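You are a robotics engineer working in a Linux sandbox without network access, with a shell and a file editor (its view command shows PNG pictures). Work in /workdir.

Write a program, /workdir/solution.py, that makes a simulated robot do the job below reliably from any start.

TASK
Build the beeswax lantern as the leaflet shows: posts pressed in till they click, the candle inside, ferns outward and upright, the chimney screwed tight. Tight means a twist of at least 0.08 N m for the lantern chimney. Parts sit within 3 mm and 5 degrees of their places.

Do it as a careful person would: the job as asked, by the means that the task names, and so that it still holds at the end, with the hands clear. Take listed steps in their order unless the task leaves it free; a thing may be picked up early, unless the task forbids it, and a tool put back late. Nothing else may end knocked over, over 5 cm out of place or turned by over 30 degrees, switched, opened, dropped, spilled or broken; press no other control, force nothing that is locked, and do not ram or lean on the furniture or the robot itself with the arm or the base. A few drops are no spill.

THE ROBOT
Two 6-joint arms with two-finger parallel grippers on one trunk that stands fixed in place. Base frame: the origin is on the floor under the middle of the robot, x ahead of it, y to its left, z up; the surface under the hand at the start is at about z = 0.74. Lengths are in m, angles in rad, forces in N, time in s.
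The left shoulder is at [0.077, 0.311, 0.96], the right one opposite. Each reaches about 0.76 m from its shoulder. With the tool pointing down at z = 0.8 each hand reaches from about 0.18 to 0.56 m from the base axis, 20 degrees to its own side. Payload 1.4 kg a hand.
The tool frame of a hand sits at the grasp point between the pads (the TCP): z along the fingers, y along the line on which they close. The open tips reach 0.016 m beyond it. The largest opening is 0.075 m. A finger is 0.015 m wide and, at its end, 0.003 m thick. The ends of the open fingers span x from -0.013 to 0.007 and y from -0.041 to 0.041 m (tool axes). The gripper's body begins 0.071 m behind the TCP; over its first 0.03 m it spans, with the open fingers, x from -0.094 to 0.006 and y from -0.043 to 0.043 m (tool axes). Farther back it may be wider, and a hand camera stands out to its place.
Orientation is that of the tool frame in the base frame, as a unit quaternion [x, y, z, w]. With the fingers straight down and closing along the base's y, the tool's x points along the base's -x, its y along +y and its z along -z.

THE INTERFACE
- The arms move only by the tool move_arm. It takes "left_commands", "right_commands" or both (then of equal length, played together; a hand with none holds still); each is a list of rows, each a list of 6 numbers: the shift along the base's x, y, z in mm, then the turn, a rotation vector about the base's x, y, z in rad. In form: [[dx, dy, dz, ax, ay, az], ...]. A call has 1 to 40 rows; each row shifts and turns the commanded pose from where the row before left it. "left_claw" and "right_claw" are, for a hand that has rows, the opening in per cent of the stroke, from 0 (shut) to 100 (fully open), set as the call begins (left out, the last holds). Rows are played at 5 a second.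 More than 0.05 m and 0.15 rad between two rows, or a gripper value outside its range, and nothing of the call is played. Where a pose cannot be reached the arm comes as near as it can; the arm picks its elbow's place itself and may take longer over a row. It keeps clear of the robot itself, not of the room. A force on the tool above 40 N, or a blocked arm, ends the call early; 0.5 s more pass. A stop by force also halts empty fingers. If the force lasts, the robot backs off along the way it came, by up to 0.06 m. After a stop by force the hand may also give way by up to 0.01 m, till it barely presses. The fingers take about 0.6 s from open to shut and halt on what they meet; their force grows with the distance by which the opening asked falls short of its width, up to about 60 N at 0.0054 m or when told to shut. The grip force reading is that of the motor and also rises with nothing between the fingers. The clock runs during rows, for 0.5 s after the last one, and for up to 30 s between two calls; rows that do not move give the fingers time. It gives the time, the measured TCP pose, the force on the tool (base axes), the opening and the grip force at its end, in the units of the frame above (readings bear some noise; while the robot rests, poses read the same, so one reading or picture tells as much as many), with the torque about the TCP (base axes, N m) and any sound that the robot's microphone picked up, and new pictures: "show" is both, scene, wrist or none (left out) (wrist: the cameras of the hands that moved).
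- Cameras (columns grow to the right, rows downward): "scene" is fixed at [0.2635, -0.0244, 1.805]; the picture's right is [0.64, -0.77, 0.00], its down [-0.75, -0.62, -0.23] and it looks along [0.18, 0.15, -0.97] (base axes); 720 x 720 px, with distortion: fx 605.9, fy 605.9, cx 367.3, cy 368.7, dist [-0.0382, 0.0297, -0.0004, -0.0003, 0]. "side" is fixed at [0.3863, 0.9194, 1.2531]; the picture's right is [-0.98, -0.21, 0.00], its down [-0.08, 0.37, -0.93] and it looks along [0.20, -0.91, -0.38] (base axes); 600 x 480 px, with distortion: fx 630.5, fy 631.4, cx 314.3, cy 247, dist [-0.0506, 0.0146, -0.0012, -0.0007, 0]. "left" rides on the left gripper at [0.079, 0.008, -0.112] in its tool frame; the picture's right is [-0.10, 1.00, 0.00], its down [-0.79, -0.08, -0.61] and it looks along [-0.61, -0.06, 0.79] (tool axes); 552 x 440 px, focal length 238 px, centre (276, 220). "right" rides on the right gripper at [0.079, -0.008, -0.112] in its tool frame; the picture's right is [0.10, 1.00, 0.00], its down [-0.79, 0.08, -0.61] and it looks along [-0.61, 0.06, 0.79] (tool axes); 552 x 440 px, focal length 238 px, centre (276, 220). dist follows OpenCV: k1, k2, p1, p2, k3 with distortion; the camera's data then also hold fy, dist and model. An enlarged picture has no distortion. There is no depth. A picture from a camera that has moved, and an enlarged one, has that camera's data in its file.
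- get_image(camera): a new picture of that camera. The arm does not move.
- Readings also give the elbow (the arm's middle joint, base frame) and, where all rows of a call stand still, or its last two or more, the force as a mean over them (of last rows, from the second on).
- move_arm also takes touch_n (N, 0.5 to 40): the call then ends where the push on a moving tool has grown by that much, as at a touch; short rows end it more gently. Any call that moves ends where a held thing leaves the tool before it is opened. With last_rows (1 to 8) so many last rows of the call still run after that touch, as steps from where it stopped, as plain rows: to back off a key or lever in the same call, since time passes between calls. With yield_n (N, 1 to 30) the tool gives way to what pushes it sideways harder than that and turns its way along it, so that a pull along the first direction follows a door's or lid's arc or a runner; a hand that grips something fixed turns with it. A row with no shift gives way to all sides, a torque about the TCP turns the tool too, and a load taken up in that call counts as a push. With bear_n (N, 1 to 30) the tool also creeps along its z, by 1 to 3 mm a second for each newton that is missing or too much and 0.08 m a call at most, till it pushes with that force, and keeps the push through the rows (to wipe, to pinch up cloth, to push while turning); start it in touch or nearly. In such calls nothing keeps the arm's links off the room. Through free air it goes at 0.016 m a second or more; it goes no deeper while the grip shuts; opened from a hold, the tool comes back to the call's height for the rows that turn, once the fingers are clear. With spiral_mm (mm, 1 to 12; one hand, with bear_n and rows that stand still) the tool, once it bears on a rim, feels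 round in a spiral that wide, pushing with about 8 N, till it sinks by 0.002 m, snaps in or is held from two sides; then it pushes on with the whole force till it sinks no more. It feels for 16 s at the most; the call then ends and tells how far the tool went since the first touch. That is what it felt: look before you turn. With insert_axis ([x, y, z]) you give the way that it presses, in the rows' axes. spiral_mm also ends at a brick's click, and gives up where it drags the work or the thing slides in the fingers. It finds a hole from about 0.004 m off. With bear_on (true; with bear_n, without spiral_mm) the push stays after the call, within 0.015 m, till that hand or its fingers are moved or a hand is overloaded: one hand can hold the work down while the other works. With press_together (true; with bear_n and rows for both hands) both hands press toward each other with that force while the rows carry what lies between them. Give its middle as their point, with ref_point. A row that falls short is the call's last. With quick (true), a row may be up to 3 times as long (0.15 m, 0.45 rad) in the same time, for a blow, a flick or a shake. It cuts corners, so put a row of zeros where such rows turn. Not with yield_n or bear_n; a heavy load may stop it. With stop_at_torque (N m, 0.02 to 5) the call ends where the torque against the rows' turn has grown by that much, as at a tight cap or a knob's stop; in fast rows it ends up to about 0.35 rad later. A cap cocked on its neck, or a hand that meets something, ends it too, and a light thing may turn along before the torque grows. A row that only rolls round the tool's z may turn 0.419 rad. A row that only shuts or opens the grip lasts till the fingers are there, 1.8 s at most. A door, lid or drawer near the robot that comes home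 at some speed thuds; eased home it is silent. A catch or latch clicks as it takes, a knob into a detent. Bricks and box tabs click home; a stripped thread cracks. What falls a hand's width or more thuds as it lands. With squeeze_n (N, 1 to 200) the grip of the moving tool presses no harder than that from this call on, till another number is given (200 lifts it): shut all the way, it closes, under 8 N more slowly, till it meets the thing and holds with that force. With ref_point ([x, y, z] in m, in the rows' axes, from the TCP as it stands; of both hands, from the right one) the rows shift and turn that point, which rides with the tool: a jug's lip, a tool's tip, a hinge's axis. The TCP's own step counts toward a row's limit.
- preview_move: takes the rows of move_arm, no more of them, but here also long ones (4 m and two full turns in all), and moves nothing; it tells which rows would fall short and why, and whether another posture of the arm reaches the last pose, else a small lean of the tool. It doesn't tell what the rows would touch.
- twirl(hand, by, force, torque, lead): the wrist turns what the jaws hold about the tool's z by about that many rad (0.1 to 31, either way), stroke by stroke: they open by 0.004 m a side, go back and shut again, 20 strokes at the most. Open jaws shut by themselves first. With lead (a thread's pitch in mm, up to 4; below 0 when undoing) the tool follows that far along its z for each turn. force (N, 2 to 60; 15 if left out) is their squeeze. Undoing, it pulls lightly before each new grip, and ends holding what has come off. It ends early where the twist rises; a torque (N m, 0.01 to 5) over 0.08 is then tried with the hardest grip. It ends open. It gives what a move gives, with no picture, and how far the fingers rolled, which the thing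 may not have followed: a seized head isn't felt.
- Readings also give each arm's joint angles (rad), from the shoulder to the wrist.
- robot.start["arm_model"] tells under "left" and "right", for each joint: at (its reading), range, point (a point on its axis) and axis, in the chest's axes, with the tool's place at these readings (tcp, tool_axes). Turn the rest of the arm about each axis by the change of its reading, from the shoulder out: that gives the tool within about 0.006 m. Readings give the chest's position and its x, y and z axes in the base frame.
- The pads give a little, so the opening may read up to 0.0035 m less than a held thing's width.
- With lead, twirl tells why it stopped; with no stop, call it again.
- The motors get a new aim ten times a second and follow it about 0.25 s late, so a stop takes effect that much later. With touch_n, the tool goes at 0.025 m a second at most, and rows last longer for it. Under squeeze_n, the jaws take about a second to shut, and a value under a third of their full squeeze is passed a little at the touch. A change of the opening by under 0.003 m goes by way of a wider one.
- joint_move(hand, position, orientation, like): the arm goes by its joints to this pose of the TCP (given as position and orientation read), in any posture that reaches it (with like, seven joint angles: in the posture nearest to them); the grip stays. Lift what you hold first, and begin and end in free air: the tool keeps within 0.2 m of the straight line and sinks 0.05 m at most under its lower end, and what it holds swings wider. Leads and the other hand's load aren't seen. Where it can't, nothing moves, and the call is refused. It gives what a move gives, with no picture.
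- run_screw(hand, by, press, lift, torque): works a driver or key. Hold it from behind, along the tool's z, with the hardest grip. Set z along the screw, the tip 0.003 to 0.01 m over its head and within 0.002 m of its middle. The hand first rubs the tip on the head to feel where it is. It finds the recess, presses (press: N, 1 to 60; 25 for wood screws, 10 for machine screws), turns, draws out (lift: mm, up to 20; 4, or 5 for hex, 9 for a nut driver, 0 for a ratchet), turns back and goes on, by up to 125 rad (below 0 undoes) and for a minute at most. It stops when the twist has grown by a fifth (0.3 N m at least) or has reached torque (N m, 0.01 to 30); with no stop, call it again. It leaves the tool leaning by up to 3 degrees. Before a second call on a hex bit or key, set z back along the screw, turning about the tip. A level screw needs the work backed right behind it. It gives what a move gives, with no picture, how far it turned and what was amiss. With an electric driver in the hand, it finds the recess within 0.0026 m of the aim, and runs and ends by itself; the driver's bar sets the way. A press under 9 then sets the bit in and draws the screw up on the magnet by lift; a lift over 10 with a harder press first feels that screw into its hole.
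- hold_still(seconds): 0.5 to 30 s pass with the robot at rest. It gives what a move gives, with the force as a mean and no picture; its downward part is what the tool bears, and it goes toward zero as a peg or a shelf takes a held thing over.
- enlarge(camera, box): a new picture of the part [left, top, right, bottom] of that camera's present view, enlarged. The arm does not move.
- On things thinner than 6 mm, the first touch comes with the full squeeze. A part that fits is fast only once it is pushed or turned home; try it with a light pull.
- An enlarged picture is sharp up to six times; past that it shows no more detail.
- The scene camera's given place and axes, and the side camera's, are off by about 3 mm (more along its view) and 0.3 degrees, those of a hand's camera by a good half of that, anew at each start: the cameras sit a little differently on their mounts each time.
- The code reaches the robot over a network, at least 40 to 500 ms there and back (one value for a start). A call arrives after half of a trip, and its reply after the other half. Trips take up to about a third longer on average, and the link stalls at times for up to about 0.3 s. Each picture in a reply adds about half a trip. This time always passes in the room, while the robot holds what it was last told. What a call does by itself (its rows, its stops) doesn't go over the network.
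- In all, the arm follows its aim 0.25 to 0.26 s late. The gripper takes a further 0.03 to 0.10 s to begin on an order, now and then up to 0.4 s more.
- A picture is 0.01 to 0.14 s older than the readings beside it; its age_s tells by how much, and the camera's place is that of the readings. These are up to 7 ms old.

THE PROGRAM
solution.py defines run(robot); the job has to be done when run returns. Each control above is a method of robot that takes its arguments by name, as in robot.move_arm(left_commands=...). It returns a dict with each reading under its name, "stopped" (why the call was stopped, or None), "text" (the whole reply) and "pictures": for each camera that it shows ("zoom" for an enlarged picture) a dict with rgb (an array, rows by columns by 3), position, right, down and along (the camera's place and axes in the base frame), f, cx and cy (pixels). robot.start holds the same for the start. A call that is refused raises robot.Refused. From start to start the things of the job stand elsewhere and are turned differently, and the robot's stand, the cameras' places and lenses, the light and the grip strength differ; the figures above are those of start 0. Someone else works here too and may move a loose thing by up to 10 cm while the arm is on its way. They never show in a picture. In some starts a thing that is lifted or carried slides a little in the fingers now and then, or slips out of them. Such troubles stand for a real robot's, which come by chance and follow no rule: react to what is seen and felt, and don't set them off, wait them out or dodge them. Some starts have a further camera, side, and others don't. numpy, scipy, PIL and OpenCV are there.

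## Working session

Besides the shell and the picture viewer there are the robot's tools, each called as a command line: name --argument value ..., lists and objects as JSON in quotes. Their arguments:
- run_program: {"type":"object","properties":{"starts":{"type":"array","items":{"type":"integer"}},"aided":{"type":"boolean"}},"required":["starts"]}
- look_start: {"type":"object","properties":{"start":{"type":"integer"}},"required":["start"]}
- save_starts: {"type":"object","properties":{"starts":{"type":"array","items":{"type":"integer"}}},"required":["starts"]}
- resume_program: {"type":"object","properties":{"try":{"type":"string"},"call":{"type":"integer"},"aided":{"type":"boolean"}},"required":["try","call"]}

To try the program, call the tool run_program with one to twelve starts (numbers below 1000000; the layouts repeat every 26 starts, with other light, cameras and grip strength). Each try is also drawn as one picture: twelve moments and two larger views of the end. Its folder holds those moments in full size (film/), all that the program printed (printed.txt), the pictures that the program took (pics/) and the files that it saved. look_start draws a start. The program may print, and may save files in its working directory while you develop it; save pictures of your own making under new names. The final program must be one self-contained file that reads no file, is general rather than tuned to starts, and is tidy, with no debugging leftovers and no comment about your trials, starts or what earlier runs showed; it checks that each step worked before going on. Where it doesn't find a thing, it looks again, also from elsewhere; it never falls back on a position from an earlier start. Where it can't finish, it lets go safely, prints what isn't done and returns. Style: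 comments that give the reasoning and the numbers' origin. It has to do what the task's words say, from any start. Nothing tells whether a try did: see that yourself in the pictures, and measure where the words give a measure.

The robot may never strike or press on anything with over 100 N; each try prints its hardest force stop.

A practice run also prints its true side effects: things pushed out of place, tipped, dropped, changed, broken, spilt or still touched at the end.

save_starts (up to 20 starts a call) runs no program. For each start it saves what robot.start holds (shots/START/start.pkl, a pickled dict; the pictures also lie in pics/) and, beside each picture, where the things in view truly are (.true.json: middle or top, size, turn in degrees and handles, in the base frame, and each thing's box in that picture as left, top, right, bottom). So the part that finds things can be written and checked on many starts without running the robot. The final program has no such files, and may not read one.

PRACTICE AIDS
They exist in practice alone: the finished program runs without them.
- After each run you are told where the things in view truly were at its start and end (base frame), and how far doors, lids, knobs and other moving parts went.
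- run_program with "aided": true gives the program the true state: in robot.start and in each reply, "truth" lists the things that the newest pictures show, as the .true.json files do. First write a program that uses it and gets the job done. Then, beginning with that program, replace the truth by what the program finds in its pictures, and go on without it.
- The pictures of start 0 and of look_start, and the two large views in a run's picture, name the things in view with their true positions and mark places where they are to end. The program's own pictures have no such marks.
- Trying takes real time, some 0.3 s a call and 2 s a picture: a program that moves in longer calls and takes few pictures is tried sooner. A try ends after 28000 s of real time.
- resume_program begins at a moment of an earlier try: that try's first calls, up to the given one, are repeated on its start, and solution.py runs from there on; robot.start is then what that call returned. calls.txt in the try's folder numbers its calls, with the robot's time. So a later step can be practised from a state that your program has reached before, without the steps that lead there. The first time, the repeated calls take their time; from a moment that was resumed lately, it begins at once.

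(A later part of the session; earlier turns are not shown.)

```bash
cd /workdir && cat src/30_vision.py src/35_survey.py
```

```text
# ---------------------------------------------------------------------------
# Measuring: shapes are fitted to the edges in pictures
# ---------------------------------------------------------------------------
class Frame:
    """A pose in its parent's axes, or in the base frame if it has none."""

    def __init__(self, T, parent=None):
        self.T, self.parent = T.copy(), parent

    def world(self):
        return self.T if self.parent is None else self.parent.world() @ self.T

    def lineage(self):
        return [self] + (self.parent.lineage() if self.parent else [])

    def attach(self, parent):
        """From now on it rides with `parent`."""
        self.T = self.world() if parent is None else inverse(parent.world()) @ self.world()
        self.parent = parent


class Body(Frame):
    """A frame with a shape. `margin` widens it where it hides other things."""
    margin = 0.0005
    doubt = None        # the spread of its pose, till it has been seen from close by

    def __init__(self, kind, T, parent=None, shape=None):
        super().__init__(T, parent)
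        self.kind, self.shape = kind, shape or SHAPES[kind]


BORDER = 121     # px round a picture's edge maps, so that a search may slide past them


class View:
    """A picture and the frame of the camera that took it."""

    def __init__(self, picture, frame):
        self.frame = frame
        self.f, self.cx, self.cy = picture["f"], picture["cx"], picture["cy"]
        image = picture["rgb"]
        if "dist" in picture:
            K = np.array([[self.f, 0, self.cx], [0, picture["fy"], self.cy], [0, 0, 1]])
            ideal = np.array([[self.f, 0, self.cx], [0, self.f, self.cy], [0, 0, 1]])
            image = cv2.undistort(image, K, np.asarray(picture["dist"], float), None, ideal)
        self.image = cv2.GaussianBlur(image.astype(np.float32), (0, 0), 0.7)
        self.height, self.width = image.shape[:2]
        self.maps = {}

    def project(self, points):
        """Pixels and depths of points in the base frame."""
        local = apply(inverse(self.frame.world()), points)
        depth = np.maximum(local[..., 2], 1e-3)
        return local[..., :2] / depth[..., None] * self.f + (self.cx, self.cy), depth

    def on_level(self, pixels, z):
        """Where the rays through these pixels meet the height z."""
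        C = self.frame.world()
        pixels = np.asarray(pixels, float)
        rays = np.concatenate([(pixels - (self.cx, self.cy)) / self.f, np.ones_like(pixels[..., :1])], -1)
        rays = rays @ C[:3, :3].T
        return C[:3, 3] + rays * ((z - C[2, 3]) / rays[..., 2:])

    def inside(self, pixels, margin=3):
        return ((pixels >= margin) & (pixels < (self.width - margin, self.height - margin))).all(-1)

    def edge_maps(self, scale):
        """For eight directions, how clear a colour step across each one the reduced picture has."""
        if scale not in self.maps:
            image = cv2.resize(self.image, None, fx=scale, fy=scale, interpolation=cv2.INTER_AREA)
            gx = cv2.Sobel(image, cv2.CV_32F, 1, 0, scale=1 / 8)
            gy = cv2.Sobel(image, cv2.CV_32F, 0, 1, scale=1 / 8)
            xx, yy, xy = (gx * gx).sum(2), (gy * gy).sum(2), (gx * gy).sum(2)
            total = xx + yy + 1e-6
            contrast = np.sqrt(total) / (image.mean(2) + 25)
            shares = [(math.cos(a) ** 2 * xx + math.sin(a) ** 2 * yy + math.sin(2 * a) * xy) / total
                      for a in np.arange(8) * np.pi / 8]
            maps = np.float32([contrast / (contrast + 0.15) * share ** 4 for share in shares])
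            self.maps = {scale: np.pad(maps, ((0, 0), (BORDER, BORDER), (BORDER, BORDER)), constant_values=maps.mean() * 2)}
        return self.maps[scale]

    def colours(self, pixels):
        """The colours at a two-dimensional array of places (pixel middles lie at .5)."""
        pixels = (pixels - 0.5).astype(np.float32)
        return cv2.remap(self.image, pixels, None, cv2.INTER_LINEAR, borderMode=cv2.BORDER_REPLICATE)


def camera_pose(picture):
    axes = np.column_stack([picture["right"], picture["down"], picture["along"]])
    u, _, vt = np.linalg.svd(axes)
    return pose(u @ vt, picture["position"])


def zoom(robot, camera, pixels, size, least):
    """An enlarged picture that holds the pixels and is at least `least` px wide."""
    size = np.array(size, float)
    low, high = np.clip(pixels.min(0), 0, size), np.clip(pixels.max(0), 0, size)
    half = size / 2 * min(1.0, max(((high - low + 12) / size).max(), least / size[0]))
    middle = np.clip((low + high) / 2, half, size - half)
    box = np.concatenate([middle - half, middle + half]).round().astype(int).tolist()
    return robot.enlarge(camera=camera, box=box)["pictures"]["zoom"]


def unhidden(eye, points, bodies, owner=None):
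    """Which points (base frame) no body hides from the eye."""
    seen = np.ones(len(points), bool)
    for body in bodies:
        back = inverse(body.world())
        local_eye, local = apply(back, eye), apply(back, points)
        # A body's own edges lie on its surface, so it is taken a little smaller.
        grow = -0.0002 if body is owner else body.margin
        for solid in body.shape.solids:
            seen &= ~solid.hides(local_eye, local, grow)
    return seen


class Edges:
    """The edge points of one body that one view should show."""

    def __init__(self, view, body, screens):
        self.view, self.body = view, body
        T, eye = body.world(), view.frame.world()[:3, 3]
        points, tangents, weights = body.shape.edges_from(apply(inverse(T), eye))
        world = apply(T, points)
        pixels, depth = view.project(world)
        # An edge that runs nearly along the line of sight has no direction in the picture.
        across = norm(np.cross(tangents @ T[:3, :3].T, unit(world - eye)), axis=1)
        keep = view.inside(pixels) & (depth > 0.02) & (across > 0.25)
        keep[keep] = unhidden(eye, world[keep], screens, body)
        self.points, self.tangents, self.weights = points[keep], tangents[keep], weights[keep]
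        self.found = self.pixels = self.normals = np.zeros((0, 2))
        self.strength = np.zeros(0)

    def place(self):
        T = self.body.world()
        self.world = apply(T, self.points)
        self.pixels, self.depth = self.view.project(self.world)
        ahead = self.view.project(apply(T, self.points + self.tangents * 1e-4))[0]
        along = unit(ahead - self.pixels)
        self.normals = np.c_[-along[:, 1], along[:, 0]]

    def search(self, reach):
        """Finds for each point the clearest colour step within `reach` (m) across it."""
        self.place()
        window = np.clip(reach * self.view.f / self.depth, 1.2, 30)
        half = int(window.max() * 2) + 4
        offsets = np.arange(-half, half + 1) * 0.5
        along = np.c_[self.normals[:, 1], -self.normals[:, 0]]
        line = self.pixels[:, None] + self.normals[:, None] * offsets[None, :, None]
        profile = sum(self.view.colours(line + along[:, None] * s) for s in (-2, -1, 0, 1, 2)) / 5
        step = norm(profile[:, 2:] - profile[:, :-2], axis=2)
        # A step counts relative to the brightness round it, so that dark parts keep their edges.
        contrast = (step / (profile[:, 1:-1].mean(2) + 25))[:, 1:-1]
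        offsets = offsets[2:-2]
        left, middle, right = step[:, :-2], step[:, 1:-1], step[:, 2:]
        peak = (middle >= left) & (middle > right) & (abs(offsets) <= window[:, None])
        clear = contrast / (contrast + 0.12)
        merit = np.where(peak, clear * np.exp(-0.5 * (offsets / window[:, None] * 1.3) ** 2), 0)
        best, rows = merit.argmax(1), np.arange(len(merit))
        a, b, c = left[rows, best], middle[rows, best], right[rows, best]
        offset = offsets[best] + 0.25 * np.clip((a - c) / np.minimum(a - 2 * b + c, -1e-6), -1, 1)
        self.found = self.pixels + self.normals * offset[:, None]
        self.strength = np.where(merit[rows, best] > 0, np.clip(contrast[rows, best] / 0.1 - 0.25, 0, 1), 0)
        self.window = window

    def misses(self):
        return ((self.found - self.pixels) * self.normals).sum(1)

    def close(self):
        return abs(self.misses()) < np.maximum(0.8, 0.0004 * self.view.f / self.depth)

    def slopes(self, frames):
        """How each point moves across its edge as each free frame is nudged."""
        C = self.view.frame.world()
        flat = (self.pixels - (self.view.cx, self.view.cy)) / self.view.f
        push = np.c_[self.normals, -(self.normals * flat).sum(1)] * (self.view.f / self.depth)[:, None]
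        push = push @ C[:3, :3].T
        J = np.zeros((len(push), 6 * len(frames)))
        for k, frame in enumerate(frames):
            sign = (frame in self.body.lineage()) - (frame in self.view.frame.lineage())
            if sign:
                T = frame.world()
                own = push @ T[:3, :3]
                J[:, 6 * k:6 * k + 6] = sign * np.c_[own, np.cross(apply(inverse(T), self.world), own)]
        return J


def direction_bins(normals):
    return np.round(np.arctan2(normals[:, 1], normals[:, 0]) / (np.pi / 8)).astype(int) % 8


class Fit:
    """Moves frames till the bodies' edges lie on those in the views.

    `free` tells for each frame that may move how sure its present pose is:
    the standard deviations of three shifts and three turns in its own axes,
    or their covariance. `screens` are further bodies that may hide edges.
    """

    def __init__(self, views, bodies, screens, free):
        self.views, self.bodies = list(views), list(bodies)
        self.screens = self.bodies + [s for s in screens if s not in self.bodies]
        self.frames = list(free)
        self.spreads = [np.diag(np.square(s)) if np.ndim(s) == 1 else s for s in free.values()]
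        self.expected = [f.T for f in self.frames]
        self.prior = block_diag(*[np.linalg.inv(s) for s in self.spreads])
        self.information = self.prior
        self.sets = []

    def visible(self, views, bodies):
        sets = [Edges(view, body, self.screens) for view in views for body in bodies]
        return [edges for edges in sets if len(edges.points)]

    def refine(self, reaches=(0.004, 0.0025, 0.0015, 0.001, 0.0007)):
        """Gauss-Newton steps, with the edges sought within an ever shorter reach (m)."""
        for stage, reach in enumerate(reaches):
            if stage % 2 == 0:
                self.sets = self.visible(self.views, self.bodies)
            for edges in self.sets:
                edges.search(reach)
            for _ in range(3):
                H, g = self.prior, -self.prior @ np.concatenate([self.change(f) for f in self.frames])
                for edges in self.sets:
                    edges.place()
                    miss = edges.misses()
                    # Cauchy weights drop the points that caught a foreign edge.
                    weight = edges.weights * edges.strength / (1 + (miss / (0.35 * edges.window)) ** 2)
                    # Errors along one edge go together, so a point counts as if 1 px off.
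                    weight = weight / np.maximum(1.0, 0.3 * edges.window) ** 2
                    J = edges.slopes(self.frames)
                    H = H + J.T @ (J * weight[:, None])
                    g = g + J.T @ (miss * weight)
                self.information = H
                for frame, step in zip(self.frames, np.linalg.solve(H, g).reshape(-1, 6)):
                    frame.T = frame.T @ nudge(step)
        for edges in self.sets:
            edges.place()
        return self

    def change(self, frame):
        return step_of(inverse(self.expected[self.frames.index(frame)]) @ frame.T)

    def doubt(self, frame):
        k = 6 * self.frames.index(frame)
        return np.linalg.inv(self.information)[k:k + 6, k:k + 6]

    def undo(self):
        for frame, T in zip(self.frames, self.expected):
            frame.T = T

    def support(self, bodies=None, level=False):
        """The share of the expected edge points (or of those on level edges) that were found, and their number."""
        hits = total = 0.0
        for edges in self.sets:
            if edges.body in (bodies or self.bodies):
                weights = edges.weights * (1 - level * abs(edges.tangents[:, 2]))
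                hits += (weights * edges.strength * edges.close()).sum()
                total += weights.sum()
        return hits / max(total, 1e-9), total

    def seek(self, frame, bodies, tries, grain):
        """Likely poses of a frame that is too far off for `refine`, best first.

        Poses are drawn from the frame's spread. Each one's edges are slid across
        the first view, reduced to `grain` m a pixel, to where they match best.
        """
        view, start, spread = self.views[0], frame.T, self.spreads[self.frames.index(frame)]
        sets = self.visible([view], bodies)
        if not sets:
            return [start]
        for edges in sets:
            edges.place()
        scale = min(1.0, math.ceil(np.median(np.concatenate([e.depth for e in sets])) / view.f / grain * 20) / 20)
        root, prior = np.linalg.cholesky(spread), np.linalg.inv(spread)
        sway = np.concatenate([norm(e.slopes([frame]) @ root, axis=1) for e in sets])
        reach = int(np.clip(2.5 * np.percentile(sway, 80) * scale, 3, BORDER // 2))
        windows = np.lib.stride_tricks.sliding_window_view(view.edge_maps(scale), (2 * reach + 1,) * 2, axis=(1, 2))
        weights = np.concatenate([e.weights for e in sets]).astype(np.float32)
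        home = np.vstack([e.pixels for e in sets]).mean(0)
        chance = np.random.default_rng(0)
        chosen = chance.permutation(len(weights))[:400]
        found = []
        for attempt in range(tries):
            drawn = root @ chance.normal(size=6) * (attempt > 0)
            frame.T = start @ nudge(drawn)
            for edges in sets:
                edges.place()
            pixels, normals = np.vstack([e.pixels for e in sets]), np.vstack([e.normals for e in sets])
            recentre = home - pixels.mean(0)
            corner = np.floor((pixels[chosen] + recentre) * scale).astype(int) + BORDER - reach
            corner = np.clip(corner, 0, np.array(windows.shape[2:0:-1]) - 1)
            score = np.tensordot(weights[chosen], windows[direction_bins(normals[chosen]), corner[:, 1], corner[:, 0]], 1)
            row, column = np.unravel_index(score.argmax(), score.shape)
            slide = recentre + (np.array([column, row]) - reach) / scale
            # The pose that the spread makes likeliest among those that slide the edges so.
            J = np.vstack([e.slopes([frame]) for e in sets]) * scale * 0.3
            change = np.linalg.solve(J.T @ J + prior, J.T @ (normals @ slide) * scale * 0.3 - prior @ drawn)
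            found.append((score.max(), (pixels.mean(0) + slide) * scale, frame.T @ nudge(change)))
        frame.T = start
        found.sort(key=lambda item: -item[0])
        best = []
        for item in found:
            if len(best) < 3 and item[0] >= 0.8 * found[0][0] and all(norm(item[1] - b[1]) > 2.5 for b in best):
                best.append(item)
        return [item[2] for item in best]

    def locate(self, frame, tries=30, grain=0.001):
        """Seeks a frame, refines from each likely pose and keeps the best outcome."""
        before = [f.T for f in self.frames]
        moving = [b for b in self.bodies if (frame in b.lineage()) != (frame in self.views[0].frame.lineage())]
        outcomes = []
        for guess in self.seek(frame, moving, tries, grain):
            for f, T in zip(self.frames, before):
                f.T = T
            frame.T = guess
            share, count = self.refine().support(moving)
            outcomes.append((share * count, self.sets, self.information, [f.T for f in self.frames]))
        _, self.sets, self.information, poses = max(outcomes, key=lambda outcome: outcome[0])
        for f, T in zip(self.frames, poses):
            f.T = T
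        for edges in self.sets:
            edges.place()
        return self


# ---------------------------------------------------------------------------
# Finding things on the table
# ---------------------------------------------------------------------------
# A colour's tint is its log red/green, log blue/green and log green, less those
# of the table top; that takes out the light's strength and the camera's cast.
WOOD, SLATE, WALNUT = (0, 0, 0), (-0.41, 0.43, -0.53), (-0.08, 0.19, -0.67)
PINE, WAX, BRASS = (-0.19, 0.10, 0.07), (-0.13, -0.28, 0.14), (-0.08, -0.47, 0)
PINK, PAPER = (0.06, 0.45, 0.02), (-0.31, 0.35, 0.55)
TINT_SPREAD = (0.07, 0.09, 0.45)

# What gives a thing away: its tints, and the height and radius of their patch.
CUES = {"base": ([SLATE], BASE_HEIGHT, 0.07), "roof": ([WALNUT], 0.012, 0.065),
        "candle": ([PINK], CANDLE_HEIGHT, 0.018), "chimney": ([BRASS], 0.035, 0.024),
        "pane holder": ([WAX, PINE], 0.05, 0.075), "post holder": ([PINE, WALNUT], 0.025, 0.075),
        "roof rest": ([PINE], 0.012, 0.05)}
PITCH = {"post holder": (0.048, 0, 0), "pane holder": (0, 0.04, 0)}     # from slot to slot
SYMMETRY = {"base": 4, "post": 4, "pane": 1, "roof": 4, "candle": 36, "chimney": 36,
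            "pane holder": 2, "post holder": 2, "roof rest": 2}


def surveyed(thing):
    """The spread of a pose found from afar. The roof may lie tilted on its rest."""
    return (0.004, 0.004, 0.005, 0.06, 0.06, 0.04) if thing.kind == "roof" else (0.004, 0.004, 0.0002, 0.002, 0.002, 0.04)


def tints(colours):
    red, green, blue = np.moveaxis(np.log(colours + 8), -1, 0)
    return np.stack([red - green, blue - green, green], -1)


class Chart:
    """A view redrawn from straight above, on a grid over the table."""
    GRID = 0.004
    PLACES = np.stack(np.meshgrid(np.arange(0.16, 1.04, GRID), np.arange(-0.66, 0.66, GRID), indexing="ij"), -1)

    def __init__(self, view):
        self.view = view
        level, shown = self.level(0)
        # The table top fills most of the space ahead of the robot.
        ahead = shown & (abs(self.PLACES - (0.5, 0)) < (0.2, 0.5)).all(-1)
        self.table = np.median(level[ahead], 0) if ahead.any() else np.zeros(3)

    def level(self, height):
        pixels, depth = self.view.project(np.dstack([self.PLACES, np.full(self.PLACES.shape[:2], TABLE + height)]))
        return tints(self.view.colours(np.clip(pixels, -9, 9999))), self.view.inside(pixels) & (depth > 0.02)

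    def likeness(self, tint, height):
        level, shown = self.level(height)
        return np.float32(np.exp(-0.5 * (((level - self.table - tint) / TINT_SPREAD) ** 2).sum(-1)) * shown)

    def offsets(self, reach):
        steps = np.arange(-round(reach / self.GRID), round(reach / self.GRID) + 1) * self.GRID
        return np.stack(np.meshgrid(steps, steps, indexing="ij"), -1)

    @staticmethod
    def mean_over(values, region):
        return cv2.filter2D(values, -1, np.float32(region / region.sum()), borderType=cv2.BORDER_CONSTANT)

    def spots(self, colours, height, radius, taken):
        """The likeliest places of a round patch, leaving out what the bodies in `taken` cover."""
        likeness = np.max([self.likeness(tint, height) for tint in colours], 0)
        cells = np.nonzero(likeness > 0.05)
        pixels = self.view.project(np.c_[self.PLACES[cells], np.full(len(cells[0]), TABLE + height)])[0]
        likeness[cells] *= unhidden(self.view.frame.world()[:3, 3], self.view.on_level(pixels, TABLE), taken)
        distance = norm(self.offsets(radius * 1.6), axis=-1)
        score = self.mean_over(likeness, distance < radius) - self.mean_over(likeness, abs(distance / radius - 1.4) < 0.2)
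        found = []
        while len(found) < 4 and score.max() > max([0.04] + [0.4 * s for s, _ in found]):
            found.append((score.max(), self.PLACES[np.unravel_index(score.argmax(), score.shape)]))
            score[norm(self.PLACES - found[-1][1], axis=-1) < radius] = 0
        return [place for _, place in found]

    def leaflet(self):
        """The pose of the leaflet's lower edge: paper behind it, table top before it and at its ends."""
        paper, wood = self.likeness(PAPER, 0), self.likeness(WOOD, 0)
        best = (0.7, None)
        for yaw in np.arange(-45, 46, 2.5) * DEG:
            back, along = np.moveaxis(self.offsets(0.25) @ rot_z(yaw)[:2, :2], -1, 0)
            sheet, ends = abs(along) < 0.21, abs(abs(along) - 0.225) < 0.015
            score = (self.mean_over(paper - wood, sheet & (abs(back - 0.025) < 0.025))
                     + self.mean_over(wood - paper, sheet & (abs(back + 0.012) < 0.012))
                     + self.mean_over(wood - paper, ends & (abs(back - 0.015) < 0.015)) / 2)
            if score.max() > best[0]:
                best = (score.max(), standing(*self.PLACES[np.unravel_index(score.argmax(), score.shape)], yaw))
        return best[1]

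    def front_edge(self):
        """The least x from which the table top is seen to go on."""
        middle = abs(self.PLACES[0, :, 1]) < 0.4
        wooden = (self.likeness(WOOD, 0)[:, middle] > 0.4).mean(1) > 0.35
        return self.PLACES[np.convolve(wooden, np.ones(4), "valid").argmax(), 0, 0]

    def match(self, thing, family, others, T, spread, tries):
        """How well the view shows a thing near a pose, and at which."""
        thing.T = T
        share, count = Fit([self.view], family, others, {thing: spread}).locate(thing, tries, 0.002).support()
        return share * min(1, count / 40), thing.T

    def find(self, thing, family, others):
        """Puts a thing, with what rides on it, where the view shows it best; returns how well it does."""
        before, options = thing.T, [(0.0, thing.T)]
        period = 2 * np.pi / (SYMMETRY[thing.kind] if len(family) in (1, 5) else 1)
        for member in family:
            if member.kind in CUES:
                colours, height, radius = CUES[member.kind]
                spread = (radius / 5, radius / 5, 0.0002, 0.002, 0.002, 0.06)
                for place in self.spots(colours, height + member.world()[2, 3] - TABLE, radius, others):
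                    # Of turns that look alike, the one nearest to the last known is taken.
                    for turn in wrap(np.arange(0, period - 0.01, 10 * DEG), period):
                        T = standing(*place, yaw_of(before) + turn, before[2, 3])
                        options.append(self.match(thing, family, others, T, spread, 1))
                    if max(score for score, _ in options) > 0.7:
                        break
        score, thing.T = max(options, key=lambda option: option[0])
        if score:
            # A holder matches nearly as well one slot farther on.
            slots = {tuple(np.multiply(PITCH.get(thing.kind, (0, 0, 0)), k)) for k in (-1, 0, 1)}
            poses = [thing.T @ shift(*slot) for slot in slots]
            options = [self.match(thing, family, others, T, surveyed(thing), 12) for T in poses]
            score, thing.T = max(options, key=lambda option: option[0])
        return score
```

```bash
cd /workdir && cat src/40_hand.py src/50_paths.py
```

```text
# ---------------------------------------------------------------------------
# A hand: where it truly is, and how to move it finely
# ---------------------------------------------------------------------------
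class Trouble(Exception):
    """A step did not work."""


class Calibration:
    """A Kalman filter on what sets the true hand apart from its readings.

    The state holds six joint offsets, the shift and tilt of the arm's foot,
    four joints' give under their load, a shift at the tool, and a small rest
    that holds only near the present posture.
    """
    SPREAD = np.array([0.003, 0.008, 0.008, 0.035, 0.03, 0.03] + [0.01, 0.01, 0.007] + [0.011] * 3
                      + [0.0006, 0.0006, 0.003, 0.003] + [0.0015] * 3 + [0.0008] * 3 + [0.003] * 3)
    GIVE = np.array([0.0007, 0.0003, 0.003, 0.002])     # rad per N m at joints 2 to 5
    PLAY = np.array([0.0023, 0, 0, 0, 0.0008, 0.0005])  # joints whose weight does not take up their play

    def __init__(self, name):
        self.name = name
        self.state = np.zeros(len(self.SPREAD))
        self.state[12:16] = self.GIVE
        self.doubt = np.diag(self.SPREAD ** 2)
        self.slack = np.zeros(6)

    def terms(self, q):
        T, points, axes = chain(self.name, q)
        back = T[:3, :3].T
        J = block_diag(back, back) @ jacobian(self.name, q)
        masses = [(1.2, (points[1] + points[2]) / 2, 2), (1.2, (points[2] + points[3]) / 2, 3),
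                  (0.85, points[4], 5), (0.7, apply(T, (-0.04, 0, -0.11)), 6)]
        load = [sum(np.cross(at - points[j], (0, 0, -9.81 * kg)) @ axes[j] for kg, at, joints in masses if joints > j)
                for j in range(1, 5)]
        lever = np.cross(np.eye(3), T[:3, 3] - (0.42, 0.1 * SIDE[self.name], 0.85)).T
        foot = np.block([[back, back @ lever], [np.zeros((3, 3)), back]])
        return np.hstack([J, foot, J[:, 1:5] * load, np.eye(6)[:, :3], np.eye(6)]), J

    def slack_after(self, turn):
        return np.clip(self.slack - turn, -self.PLAY, self.PLAY)

    def moved(self, turn):
        """The joints turned: the play is taken up, and the local rest fades."""
        self.slack = self.slack_after(turn)
        stays = math.exp(-norm(turn) / 0.5)
        self.state[-6:] *= stays
        self.doubt[-6:] *= stays
        self.doubt[:, -6:] *= stays
        self.doubt[-6:, -6:] += np.diag(self.SPREAD[-6:] ** 2) * (1 - stays ** 2)

    def error(self, q, slack):
        X, J = self.terms(q)
        return X @ self.state + J @ slack

    def spread(self, q):
        X = self.terms(q)[0]
        return X @ self.doubt @ X.T

    def learn(self, q, error, doubt):
        """Takes over an error measured by a fit that began from this filter's own guess."""
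        self.doubt[-6:, -6:] += np.diag(self.SPREAD[-6:] ** 2) * 0.2
        X = self.terms(q)[0]
        S = X @ self.doubt @ X.T
        gain = self.doubt @ X.T @ np.linalg.inv(S)
        self.state += gain @ (error - self.error(q, self.slack))
        self.doubt -= gain @ (S - doubt) @ gain.T


class Hand(Body):
    """A hand as a body at its true pose, with its readings and its command."""
    margin = 0.002
    # The joints' stiffness (N m/rad: torque over deflection in the readings), how far
    # friction holds each behind its command, and how much that lag scatters (rad).
    STIFFNESS = np.array([80.0, 80.0, 80.0, 10.0, 10.0, 10.0])
    LAG = np.array([0.003, 0.0105, 0.0055, 0.0035, 0.0047, 0.004])
    JERK = np.array([0.0015, 0.003, 0.0023, 0.002, 0.0017, 0.002])

    def __init__(self, robot, name):
        super().__init__("hand", np.eye(4), shape=PALM)
        self.robot, self.name = robot, name
        self.calibration = Calibration(name)
        self.q = None
        self.held = self.grip = self.span = None      # the part in the fingers, how it is held, and their opening on it
        self.clicked = False
        self.note(robot.start)
        self.regain_command()
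        self.misplaced = []
        # The camera's place on the hand, as its data give it.
        turn = {"left": (-0.4958, -0.5467, 1.6017), "right": (-0.5336, -0.4831, 1.4159)}[name]
        self.camera = Frame(pose(rotation(turn), (0.079, 0.0077 * SIDE[name], -0.1123)), self)

    def note(self, reply):
        self.reply = reply
        self.opening = reply[self.name + "_gripper_width"]
        self.shape = gripper_shape(self.opening)
        self.force = np.array(reply[self.name + "_wrist_force"])
        # A post snaps into its socket and pops out of it.
        heard = " ".join(line for line in reply["text"].splitlines() if line.startswith("heard"))
        self.clicked = "snap" in heard or self.clicked and "pop" not in heard
        # The joint angles are the finest reading of the pose; the third of the seven is a dummy.
        self.note_joints(np.delete(reply[self.name + "_joint angles"], 2))

    def note_joints(self, q):
        if self.q is not None:
            self.calibration.moved(q - self.q)
        self.q, self.read = q, forward(self.name, q)
        self.T = self.read @ nudge(self.calibration.error(q, self.calibration.slack))

    def spread(self):
        return self.calibration.spread(self.q)

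    def learn(self, fit):
        self.calibration.learn(self.q, step_of(inverse(self.read) @ self.T), fit.doubt(self))

    def joints_for(self, T):
        """What the joints will read when the hand is truly at T, and the reach to spare."""
        read = T
        for _ in range(2):
            q = solve_joints(self.name, read)[0]
            read = T @ inverse(nudge(self.calibration.error(q, self.calibration.slack_after(q - self.q))))
        return solve_joints(self.name, read)

    def ease(self, T):
        """How far a true pose lies inside the arm's range; see `ease_of`."""
        return ease_of(*self.joints_for(T))

    def view(self, points=None, least=100):
        """A picture from this hand's camera: all of it, or enlarged round the points."""
        if points is None:
            picture = self.robot.get_image(camera=self.name)["pictures"][self.name]
        else:
            local = apply(inverse(self.camera.world()), points)
            pixels = local[:, :2] / np.maximum(local[:, 2:], 0.02) * 238 + (276, 220)
            picture = zoom(self.robot, self.name, pixels, (552, 440), least)
        # The camera's data carry the readings to a further decimal, apart from a constant shift.
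        C = camera_pose(picture)
        self.misplaced.append(C[:3, 3] - (self.read @ self.camera.T)[:3, 3])
        C[:3, 3] -= np.mean(self.misplaced, 0)
        self.note_joints(solve_joints(self.name, C @ inverse(self.camera.T))[0])
        return View(picture, self.camera)

    def play(self, path, claw=None, **options):
        """Plays commanded joint angles, one set a row; False if the call was stopped."""
        rows = [self.command]
        for B in [forward(self.name, within_range(q)) for q in path]:
            distance, angle = gap(rows[-1], B)
            # A row may span 0.05 m and 0.15 rad at the most.
            count, A = max(1, math.ceil(max(distance / 0.045, angle / 0.14))), rows[-1]
            rows += [between(A, B, (k + 1) / count) for k in range(count)]
        for first in range(1, len(rows), 40):
            call = {self.name + "_commands": [self.row_to(T) for T in rows[first:first + 40]], **options}
            if claw is not None:
                call[self.name + "_claw"] = float(np.clip(claw / FULL_OPENING * 100, 0, 100))
            self.note(self.robot.move_arm(**call))
            halted = self.reply["stopped"] or "out of reach" in self.reply["text"]
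            if halted:
                self.regain_command()
            if self.held and self.opening < 0.6 * self.span:
                part, self.held = self.held, None
                part.attach(None)
                raise Trouble("the %s slipped out of the fingers" % part.kind)
            if halted:
                return False
        return True

    def row_to(self, T):
        """The next row. The robot counts in tenths of a mm, so the command is kept as it is rounded."""
        way = (T[:3, 3] - self.command[:3, 3]).round(4)
        turn = rotation_vector(T[:3, :3] @ self.command[:3, :3].T).round(4)
        self.command = pose(rotation(turn) @ self.command[:3, :3], self.command[:3, 3] + way)
        return [*(way * 1000).tolist(), *turn.tolist()]

    def regain_command(self):
        """Rows add to the last command, which no reading tells; a move to a given pose sets it anew."""
        reply, self.command = self.reply, self.read
        try:
            self.note(self.robot.joint_move(hand=self.name, position=self.read[:3, 3].tolist(),
                                            orientation=Rotation.from_matrix(self.read[:3, :3]).as_quat().tolist(),
                                            like=np.insert(self.q, 2, 0).tolist()))
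        except self.robot.Refused:
            pass    # The robot puts the command of a stopped call close to the measured pose.
        self.reply = reply

    def aim(self):
        return solve_joints(self.name, self.command)[0]

    def wait(self, rows=2, **options):
        return self.play([self.aim()] * rows, **options)

    def follow(self, path, **options):
        """Goes through joint angles, with each joint's command ahead by its friction's lag."""
        path = np.array([self.q] + list(path))
        lead, rows = np.clip(self.aim() - self.q, -self.LAG, self.LAG), []
        for step, q in zip(np.diff(path, axis=0), path[1:]):
            # A joint that hardly moves keeps its lead; one that moves needs all of it.
            lead = np.clip(lead + step * 6, -self.LAG, self.LAG)
            rows.append(q + lead)
        return self.play(rows + rows[-1:], **options)

    def glide(self, T, step=0.006, **options):
        """A straight move to a true pose, by `step` m a row."""
        distance, angle = gap(self.T, T)
        count = max(1, math.ceil(max(distance, angle * 0.2) / step))
        return self.follow([self.joints_for(between(self.T, T, (k + 1) / count))[0] for k in range(count)], **options)

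    def steer(self, frame, goal, tolerance, tries=10):
        """Brings a frame that rides with the hand to within `tolerance` (goal's axes) of a pose.

        Each joint that is moved lands a little at random, so only those are moved
        whose gain is worth more than their scatter.
        """
        scale = block_diag(goal[:3, :3].T, goal[:3, :3].T) / np.array(tolerance)[:, None]
        for attempt in range(tries + 1):
            now = frame.world()
            error = scale @ np.concatenate([goal[:3, 3] - now[:3, 3], rotation_vector(goal[:3, :3] @ now[:3, :3].T)])
            if abs(error).max() < 1 or attempt == tries:
                break
            J = jacobian(self.name, self.q)
            J[:3] += np.cross(J[3:].T, now[:3, 3] - self.read[:3, 3]).T
            J = scale @ J
            scatter = norm(J, axis=0) ** 2 * self.JERK ** 2
            options = []
            for used in itertools.product((0, 1), repeat=6):
                if any(used):
                    A = J * used
                    turn = np.linalg.solve(A.T @ A + np.eye(6) * 400, A.T @ error)
                    options.append((norm(A @ turn - error) ** 2 + 0.5 * scatter @ used, turn))
            turn = min(options, key=lambda option: option[0])[1]
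            way, lead = np.sign(turn), self.aim() - self.q
            # A joint that sticks though it has its usual lead keeps what it has.
            lead = np.where(way == 0, lead * 0.5, way * np.maximum(self.LAG, way * lead))
            if not self.play([self.q + turn + lead] * 2):
                return False
        return abs(error).max() < 1

    def yielding(self, q, force, point, torque=0.0):
        """The command that presses with `force` at a point (base frame) while the joints stay at q."""
        T = forward(self.name, q)
        wrench = np.concatenate([force, np.cross(point - T[:3, 3], force) + torque])
        return q + jacobian(self.name, q).T @ wrench / self.STIFFNESS


# ---------------------------------------------------------------------------
# Keeping clear of things
# ---------------------------------------------------------------------------
class Obstacles:
    """The bounds of some bodies, and the table."""

    def __init__(self, bodies, table=True):
        bounds = [(body.world() @ B, half) for body in bodies for B, half in body.shape.bounds]
        if table:
            bounds.append((shift(0.5, 0, TABLE - 0.5), (2, 2, 0.5)))
        poses = np.array([T for T, _ in bounds])
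        self.middles, self.axes = poses[:, :3, 3], poses[:, :3, :3]
        self.halves = np.array([half for _, half in bounds])

    def distances(self, points, far=0.05):
        """Each point's distance from the nearest bound (below 0 inside), up to `far`."""
        middle = (points.min(0) + points.max(0)) / 2
        off = abs(np.einsum("sji,sj->si", self.axes, middle - self.middles)) - self.halves
        near = norm(np.maximum(off, 0), axis=1) < norm(points - middle, axis=1).max() + far
        if not near.any():
            return np.full(len(points), far)
        off = abs((points[None] - self.middles[near, None]) @ self.axes[near]) - self.halves[near, None]
        outside = np.sqrt(np.square(np.maximum(off, 0)).sum(2))
        return np.minimum((outside + np.minimum(off.max(2), 0)).min(0), far)

    def clearance(self, T, skin):
        return self.distances(apply(T, skin)).min()


def arm_body(hand, q=None):
    """A hand's upper arm, forearm and wrist as a body; the links are about 0.07 m thick."""
    joints = chain(hand.name, hand.q if q is None else q)[1][1:5]
    shape = Shape()
    for a, b in zip(joints, joints[1:]):
        along = unit(b - a)
        across = unit(np.cross(along, (0.3, 1, 0.1)))
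        T = pose(np.column_stack([along, across, np.cross(along, across)]), a)
        extent = (-0.04, norm(b - a) + 0.04), span(0, 0.04), span(0, 0.04)
        shape.bound(*extent, T)
        shape.solids.append(block(*extent).moved(T))
    return Body("arm", np.eye(4), shape=shape)


def arm_clearance(name, q, obstacles, skin):
    """How far the forearm stays from the obstacles, and the hand's skin (base frame) from its own upper arm."""
    joints = chain(name, q)[1]
    forearm = joints[2] + np.outer((0.3, 0.55, 0.8, 1.0), joints[3] - joints[2])
    upper_arm = joints[1] + np.outer(np.linspace(0, 1, 7), joints[2] - joints[1])
    return min(obstacles.distances(forearm, 0.1).min() - 0.045, norm(skin[::6, None] - upper_arm, axis=2).min() - 0.05)


class Route:
    """Finds joint angles that lead a hand, and what it holds, round the obstacles."""
    WANTED = 0.025          # room for the arm's trailing and for a held thing's sway
    NEEDED = 0.012
    PACE = np.array([1.6, 1.6, 1.6, 1.2, 1.0, 0.8])     # how much each joint's turn moves the hand

    def __init__(self, hand, obstacles, skin):
        self.name, self.obstacles = hand.name, obstacles
        self.skin = apply(inverse(hand.read) @ hand.T, skin)

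    def clearance(self, q):
        skin = apply(forward(self.name, q), self.skin)
        return min(self.obstacles.distances(skin).min(), arm_clearance(self.name, q, self.obstacles, skin))

    def steps(self, corners, pace):
        path = []
        for a, b in zip(corners, corners[1:]):
            count = max(1, math.ceil(abs((b - a) * self.PACE).max() / pace))
            path += [a + (b - a) * (k + 1) / count for k in range(count)]
        return path

    def cost(self, corners, limit):
        """Length plus crowding, and the least clearance."""
        total, least = sum(abs((b - a) * self.PACE).max() for a, b in zip(corners, corners[1:])), 1.0
        for q in self.steps(corners, 0.06):
            if total > limit:
                break
            room = self.clearance(q)
            least = min(least, room)
            total += max(0.0, 1 - room / self.WANTED) ** 2 * 3
        return total, least

    def raised(self, q, height):
        """The posture with the wrist higher, drawn in where the arm is too short for that."""
        T = forward(self.name, q)
        inward = np.append(unit(shoulder(self.name)[:2] - T[:2, 3]), 0)
        for pull in np.arange(0, 0.3, 0.01):
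            higher, spare = solve_joints(self.name, shift(*(UPRIGHT * height + inward * pull)) @ T)
            if spare > 0.005:
                return np.clip(higher, JOINT_LOW + 0.05, JOINT_HIGH - 0.05)
        return q

    def find(self, start, end):
        """The corners of a path, or None. Detours are tried first, then varied at random."""
        needed = min(self.NEEDED, self.clearance(start) - 0.002, self.clearance(end) - 0.002)
        best, cost, least = None, np.inf, -1.0
        for up, down in [(0, 0), (0.05, 0.05), (0.11, 0.11), (0.11, 0), (0, 0.11), (0.17, 0.17)]:
            corners = [start, self.raised(start, up), self.raised(end, down), end]
            outcome = self.cost(corners, cost)
            if outcome[0] < cost:
                best, (cost, least) = corners, outcome
        chance = np.random.default_rng(0)
        for attempt in range(400):
            if least >= needed:
                return best
            corners = list(best)
            k = 1 + attempt % 2
            varied = corners[k] + chance.normal(size=6) / self.PACE * chance.choice((0.08, 0.2, 0.4))
            corners[k] = np.clip(varied, JOINT_LOW + 0.05, JOINT_HIGH - 0.05)
            corners[k][2] = max(corners[k][2], FOREARM_BEND + 0.2)
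            outcome = self.cost(corners, cost)
            if outcome[0] < cost:
                best, (cost, least) = corners, outcome
        return best if least > min(needed, 0.006) else None
```

```bash
cd /workdir && sed -n 1,260p src/70_work.py
```

```text
# ---------------------------------------------------------------------------
# Handling things
# ---------------------------------------------------------------------------
# How well a pose is known, as standard deviations of shifts (m) and turns (rad).
RESTING = (0.001, 0.001, 0.0002, 0.002, 0.002, 0.01)        # a thing on the table, seen before
NUDGED = (0.012, 0.012, 0.0005, 0.004, 0.004, 0.1)          # one that may have been pushed
IN_SLOT = (0.0015, 0.0005, 0.0003, 0.015, 0.005, 0.008)     # a part in its holder
IN_HAND = (0.003, 0.001, 0.005, 0.003, 0.035, 0.003)        # a gripped part (tool axes), which may slide along the pads
GRASP_TOLERANCE = (0.001, 0.001, 0.001, 0.02, 0.02, 0.02)
FOUND = 0.4         # the share of a thing's edges that a picture must show; a true match has 0.6 to 0.95
AWKWARD = 2.0       # a way to carry a thing that costs more than this is avoided; see `Bench.strain`
DOWN = -UPRIGHT


def up(T, height):
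    return shift(z=height) @ T


def corners_of(body):
    signs = np.array(list(itertools.product((-1, 1), repeat=3)))
    return np.vstack([apply(body.world() @ B, half * signs) for B, half in body.shape.bounds])


def turns(count):
    return [pose(rot_z(2 * np.pi * k / count)) for k in range(count)]


def cheapest(options):
    """Of tuples that begin with a cost, the one with the least."""
    return min(options, key=lambda option: option[0], default=(np.inf,))


def between_pads(part, across=IN_HAND[1]):
    """Lays a held part's y along the tool's, as the pads do, and gives the spread of its pose."""
    y = part.T[:3, 1] * np.sign(part.T[1, 1])
    part.T = pose(rotation(np.cross(y, (0, 1, 0)))) @ part.T
    back = part.T[:3, :3].T
    carry = np.block([[back, back @ np.cross(np.eye(3), part.T[:3, 3]).T], [np.zeros((3, 3)), back]])
    return carry @ np.diag(np.square([IN_HAND[0], across, *IN_HAND[2:]])) @ carry.T


def tool_at(point, tilt, heading=0.0, pad=(0, 0, 0)):
    """The tool's pose that brings `pad` (tool axes) to a point; angles in degrees."""
    R = tool_axes(heading * DEG, tilt * DEG)
    return pose(R, point - R @ pad)


class Grip:
    """A way to hold a part: the tool's pose in the part's axes, and what goes with it.

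    `dip` is how far the hand comes straight down onto the grip, `rise` how far it
    then lifts, and `cost` how much less this grip is liked than the best one.
    """

    def __init__(self, tool, width, opening, dip, rise, cost=0.0):
        self.tool, self.width, self.opening = tool, width, opening
        self.dip, self.rise, self.cost = dip, rise, cost
        self.release = min(opening, width + 0.009)


class Seat(Frame):
    """Where a part may go; `cost` tells how much less it is liked than the best place."""

    def __init__(self, T, parent, cost=0.0):
        super().__init__(T, parent)
        self.cost = cost


class Bench:
    """The two hands and the things on the table; seeing them, and moving among them."""

    def __init__(self, robot):
        self.robot = robot
        self.hands = [Hand(robot, name) for name in SIDE]
        self.things = [Body("trunk", np.eye(4))]
        self.front_edge = None
        self.lookout = None

    def other(self, hand):
        return self.hands[hand is self.hands[0]]

    def nearest_hand(self, thing):
        return min(self.hands, key=lambda hand: norm(shoulder(hand.name) - thing.world()[:3, 3]))

    def all(self, kind):
        return [thing for thing in self.things if thing.kind == kind]

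    def family(self, body):
        """A body with all that rides on it."""
        return [thing for thing in self.things if body in thing.lineage()]

    def apart_from(self, *frames):
        return [thing for thing in self.things if not set(frames) & set(thing.lineage())]

    def limbs(self):
        return self.hands + [arm_body(hand) for hand in self.hands]

    def screens(self):
        return self.things + self.limbs()

    def skin(self, hand, opening=0.0):
        """Points all over a hand, opened at least so wide, and over what it holds (tool axes)."""
        skin = gripper_skin(max(hand.opening, opening))
        return np.vstack([skin, apply(hand.held.T, hand.held.shape.skin())]) if hand.held else skin

    def park(self, hand, swing=65):
        """Off to its side, where the arm hides nothing from the scene camera."""
        s, self.lookout = SIDE[hand.name], None
        T = shift(*shoulder(hand.name)) @ pose(rot_z(s * swing * DEG)) @ pose(tool_axes(0, 10 * DEG), (0.25, 0, 0.06))
        if gap(hand.T, T)[0] > 0.04:
            self.travel(hand, T)

    def travel(self, hand, T, claw=None):
        """Through free air to a true pose."""
        other = self.other(hand)
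        route = Route(hand, Obstacles(self.apart_from(hand) + [other, arm_body(other)]), self.skin(hand, claw or 0))
        corners = route.find(hand.q, within_range(hand.joints_for(T)[0]))
        if corners is None:
            raise Trouble("no free way for the %s hand" % hand.name)
        # The arm trails its command by a quarter second, so it goes slowly where it is near things.
        path, last, pace = [], hand.q, 0.03
        for q in route.steps(corners, 0.012):
            if abs((q - last) * Route.PACE).max() > pace:
                path.append(q)
                last, pace = q, np.interp(route.clearance(q), (0.015, 0.05), (0.03, 0.1))
        if not hand.follow(path + corners[-1:], claw=claw):
            raise Trouble("the %s hand was stopped on its way" % hand.name)

    def withdraw(self, hand):
        """Straight up, till the hand and what it holds are clear of all else."""
        obstacles, skin, height = Obstacles(self.apart_from(hand)), self.skin(hand), 0.0
        while obstacles.clearance(up(hand.T, height), skin) < 0.025 and hand.ease(up(hand.T, height + 0.01)) > 0 and height < 0.16:
            height += 0.01
        if height:
            hand.glide(up(hand.T, height), step=0.004)

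    def strain(self, hand, T, heights, skin, obstacles, spare=0.0):
        """How awkward it is to be at these heights above T, the last of them 0; infinite if it can't be done."""
        ease = 1.0
        for height in heights:
            q, reach = hand.joints_for(up(T, height))
            ease = min(ease, ease_of(q, reach))
            if ease < 0.025:
                return np.inf
        room = min(obstacles.clearance(T, skin), apply(T, PALM_SKIN)[:, 2].min() - TABLE,
                   arm_clearance(hand.name, q, obstacles, apply(T, skin))) - spare
        if room < 0.001:
            return np.inf
        return max(0, 1 - ease / 0.3) ** 2 + max(0, 1 - room / 0.012) ** 2 + 0.05 * q[5] ** 2

    def vantage(self, eye, T, points, owner, screens, facing=0.0):
        """Takes an empty hand to where its camera sees the points round T; False if there is no such place.

        `facing` is the cosine that the line of sight should have with T's y axis.
        """
        target, options = T[:3, 3], []
        for heading, tilt, distance, aside in itertools.product(range(-105, 106, 15), (20, 35, 50, 65),
                                                                (0.13, 0.19, 0.26), (0, -0.45, 0.45)):
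            # Beyond the fingertips, a little toward the camera's side, the view is free.
            spot = (0.015, aside * (distance + 0.11), distance)
            place = tool_at(target, tilt, bearing(eye.name, target) / DEG + heading, spot)
            lens = (place @ eye.camera.T)[:3, 3]
            slant = max(0, facing - abs(unit(lens - target) @ T[:3, 1]))
            options.append((4 * distance + 0.4 * abs(aside) + 6 * slant ** 2, place, lens))
        obstacles, skin, best = Obstacles(screens), gripper_skin(FULL_OPENING), (np.inf,)
        for cost, place, lens in sorted(options, key=lambda option: option[0]):
            if cost < best[0]:
                cost += self.strain(eye, place, (0,), skin, obstacles, spare=0.025)
            if cost < best[0]:
                best = cheapest([best, (cost + 3 * (1 - unhidden(lens, points, screens, owner).mean()), place)])
        if len(best) > 1:
            self.travel(eye, best[1], claw=FULL_OPENING)
        return len(best) > 1

    def overviews(self):
        """Views of the table, each from elsewhere or with the arms elsewhere."""
        cameras = [name for name in ("scene", "side") if name in self.robot.start["pictures"]]
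        for swing in (65, 105):
            for hand in self.hands:
                self.park(hand, swing)
            for name in cameras:
                picture = self.robot.get_image(camera=name)["pictures"][name]
                yield View(picture, Frame(camera_pose(picture)))
        for hand, swing in itertools.product(self.hands, (-30, 20)):
            if not hand.held:
                turn = pose(rot_z(SIDE[hand.name] * swing * DEG), shoulder(hand.name))
                self.travel(hand, turn @ pose(tool_axes(0, 5 * DEG), (0.25, 0, 0.1)), claw=FULL_OPENING)
                yield hand.view()
                self.park(hand)

    def survey(self):
        """Checks that each loose thing is in its place, and seeks those that are not."""
        sought = [thing for thing in self.things if thing.parent is None and thing.kind in CUES]
        for view in self.overviews():
            chart = Chart(view)
            if self.front_edge is None:
                self.front_edge = chart.front_edge()
            if not self.all("leaflet"):
                self.things += [Body("leaflet", T) for T in [chart.leaflet()] if T is not None]
            for search in (False, True):
                for thing in list(sought):
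                    family, others, before = self.family(thing), self.apart_from(*sought) + self.limbs(), thing.T
                    if search:
                        score = chart.find(thing, family, others)
                    else:
                        score = chart.match(thing, family, self.screens(), before, surveyed(thing), 12)[0] - 0.15
                    # The grain of the table top matches the rest's few thin bars more easily.
                    score -= 0.2 * (thing.kind == "roof rest")
                    distance, angle = gap(before, thing.T)
                    # What a hand's camera has measured from close by is finer than this view.
                    if score < FOUND or distance < 0.008 and angle < 0.1:
                        thing.T = before
                    if score >= FOUND:
                        thing.doubt = surveyed(thing)
                        sought.remove(thing)
            # The roof may hide its rest altogether, and an empty holder is of no more use.
            sought_parts = [thing for thing in sought if thing.kind in GRIPS or len(self.family(thing)) > 1]
            if not sought_parts:
                return
        raise Trouble("the %s is nowhere to be seen" % sought_parts[0].kind)

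    def look(self, hand, thing):
        """Measures how the hand stands to a thing, and corrects both."""
        root = thing.lineage()[-1]
        views = [hand.view(), hand.view(corners_of(thing))]
        best = (np.inf,)
        for doubt, frame in ((root.doubt, hand), (root.doubt, root), (NUDGED, root)):
            free = {hand: hand.spread(), thing: IN_SLOT, root: doubt}
            fit = Fit(views, self.family(root), self.screens(), free).locate(frame)
            share = min(fit.support([thing])[0], fit.support()[0])
            if -share < best[0] - 0.08:
                best = (-share, fit, [frame.T for frame in fit.frames])
            fit.undo()
            if share > 0.7:
                break
        _, fit, poses = best
        if -best[0] < FOUND:
            raise Trouble("the %s is not where it was" % thing.kind)
        for frame, T in zip(fit.frames, poses):
            frame.T = T
        hand.learn(fit)
        root.doubt = fit.doubt(root) + np.diag(np.square(RESTING))

    def inspect(self, hand, thing, **how):
        """Takes an empty hand to where it sees a thing, and looks at it."""
        other, points = self.other(hand), apply(thing.world(), thing.shape.points[::3])
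        T = pose(thing.world()[:3, :3], corners_of(thing).mean(0))
        if not self.vantage(hand, T, points, thing, self.things + [other, arm_body(other)], **how):
            raise Trouble("there is no place from which to see the %s" % thing.kind)
        self.look(hand, thing)


class Handling(Bench):
    """Taking, carrying, dragging and inserting."""

    def choose(self, thing, grips, seats, height):
        """The easiest way to carry a thing to a seat, which it enters from `height` above.

        Returns its cost, the hand, the grip, the turn of the thing's axes (one
        that its symmetry allows) to which the grip refers, and the seat.
```

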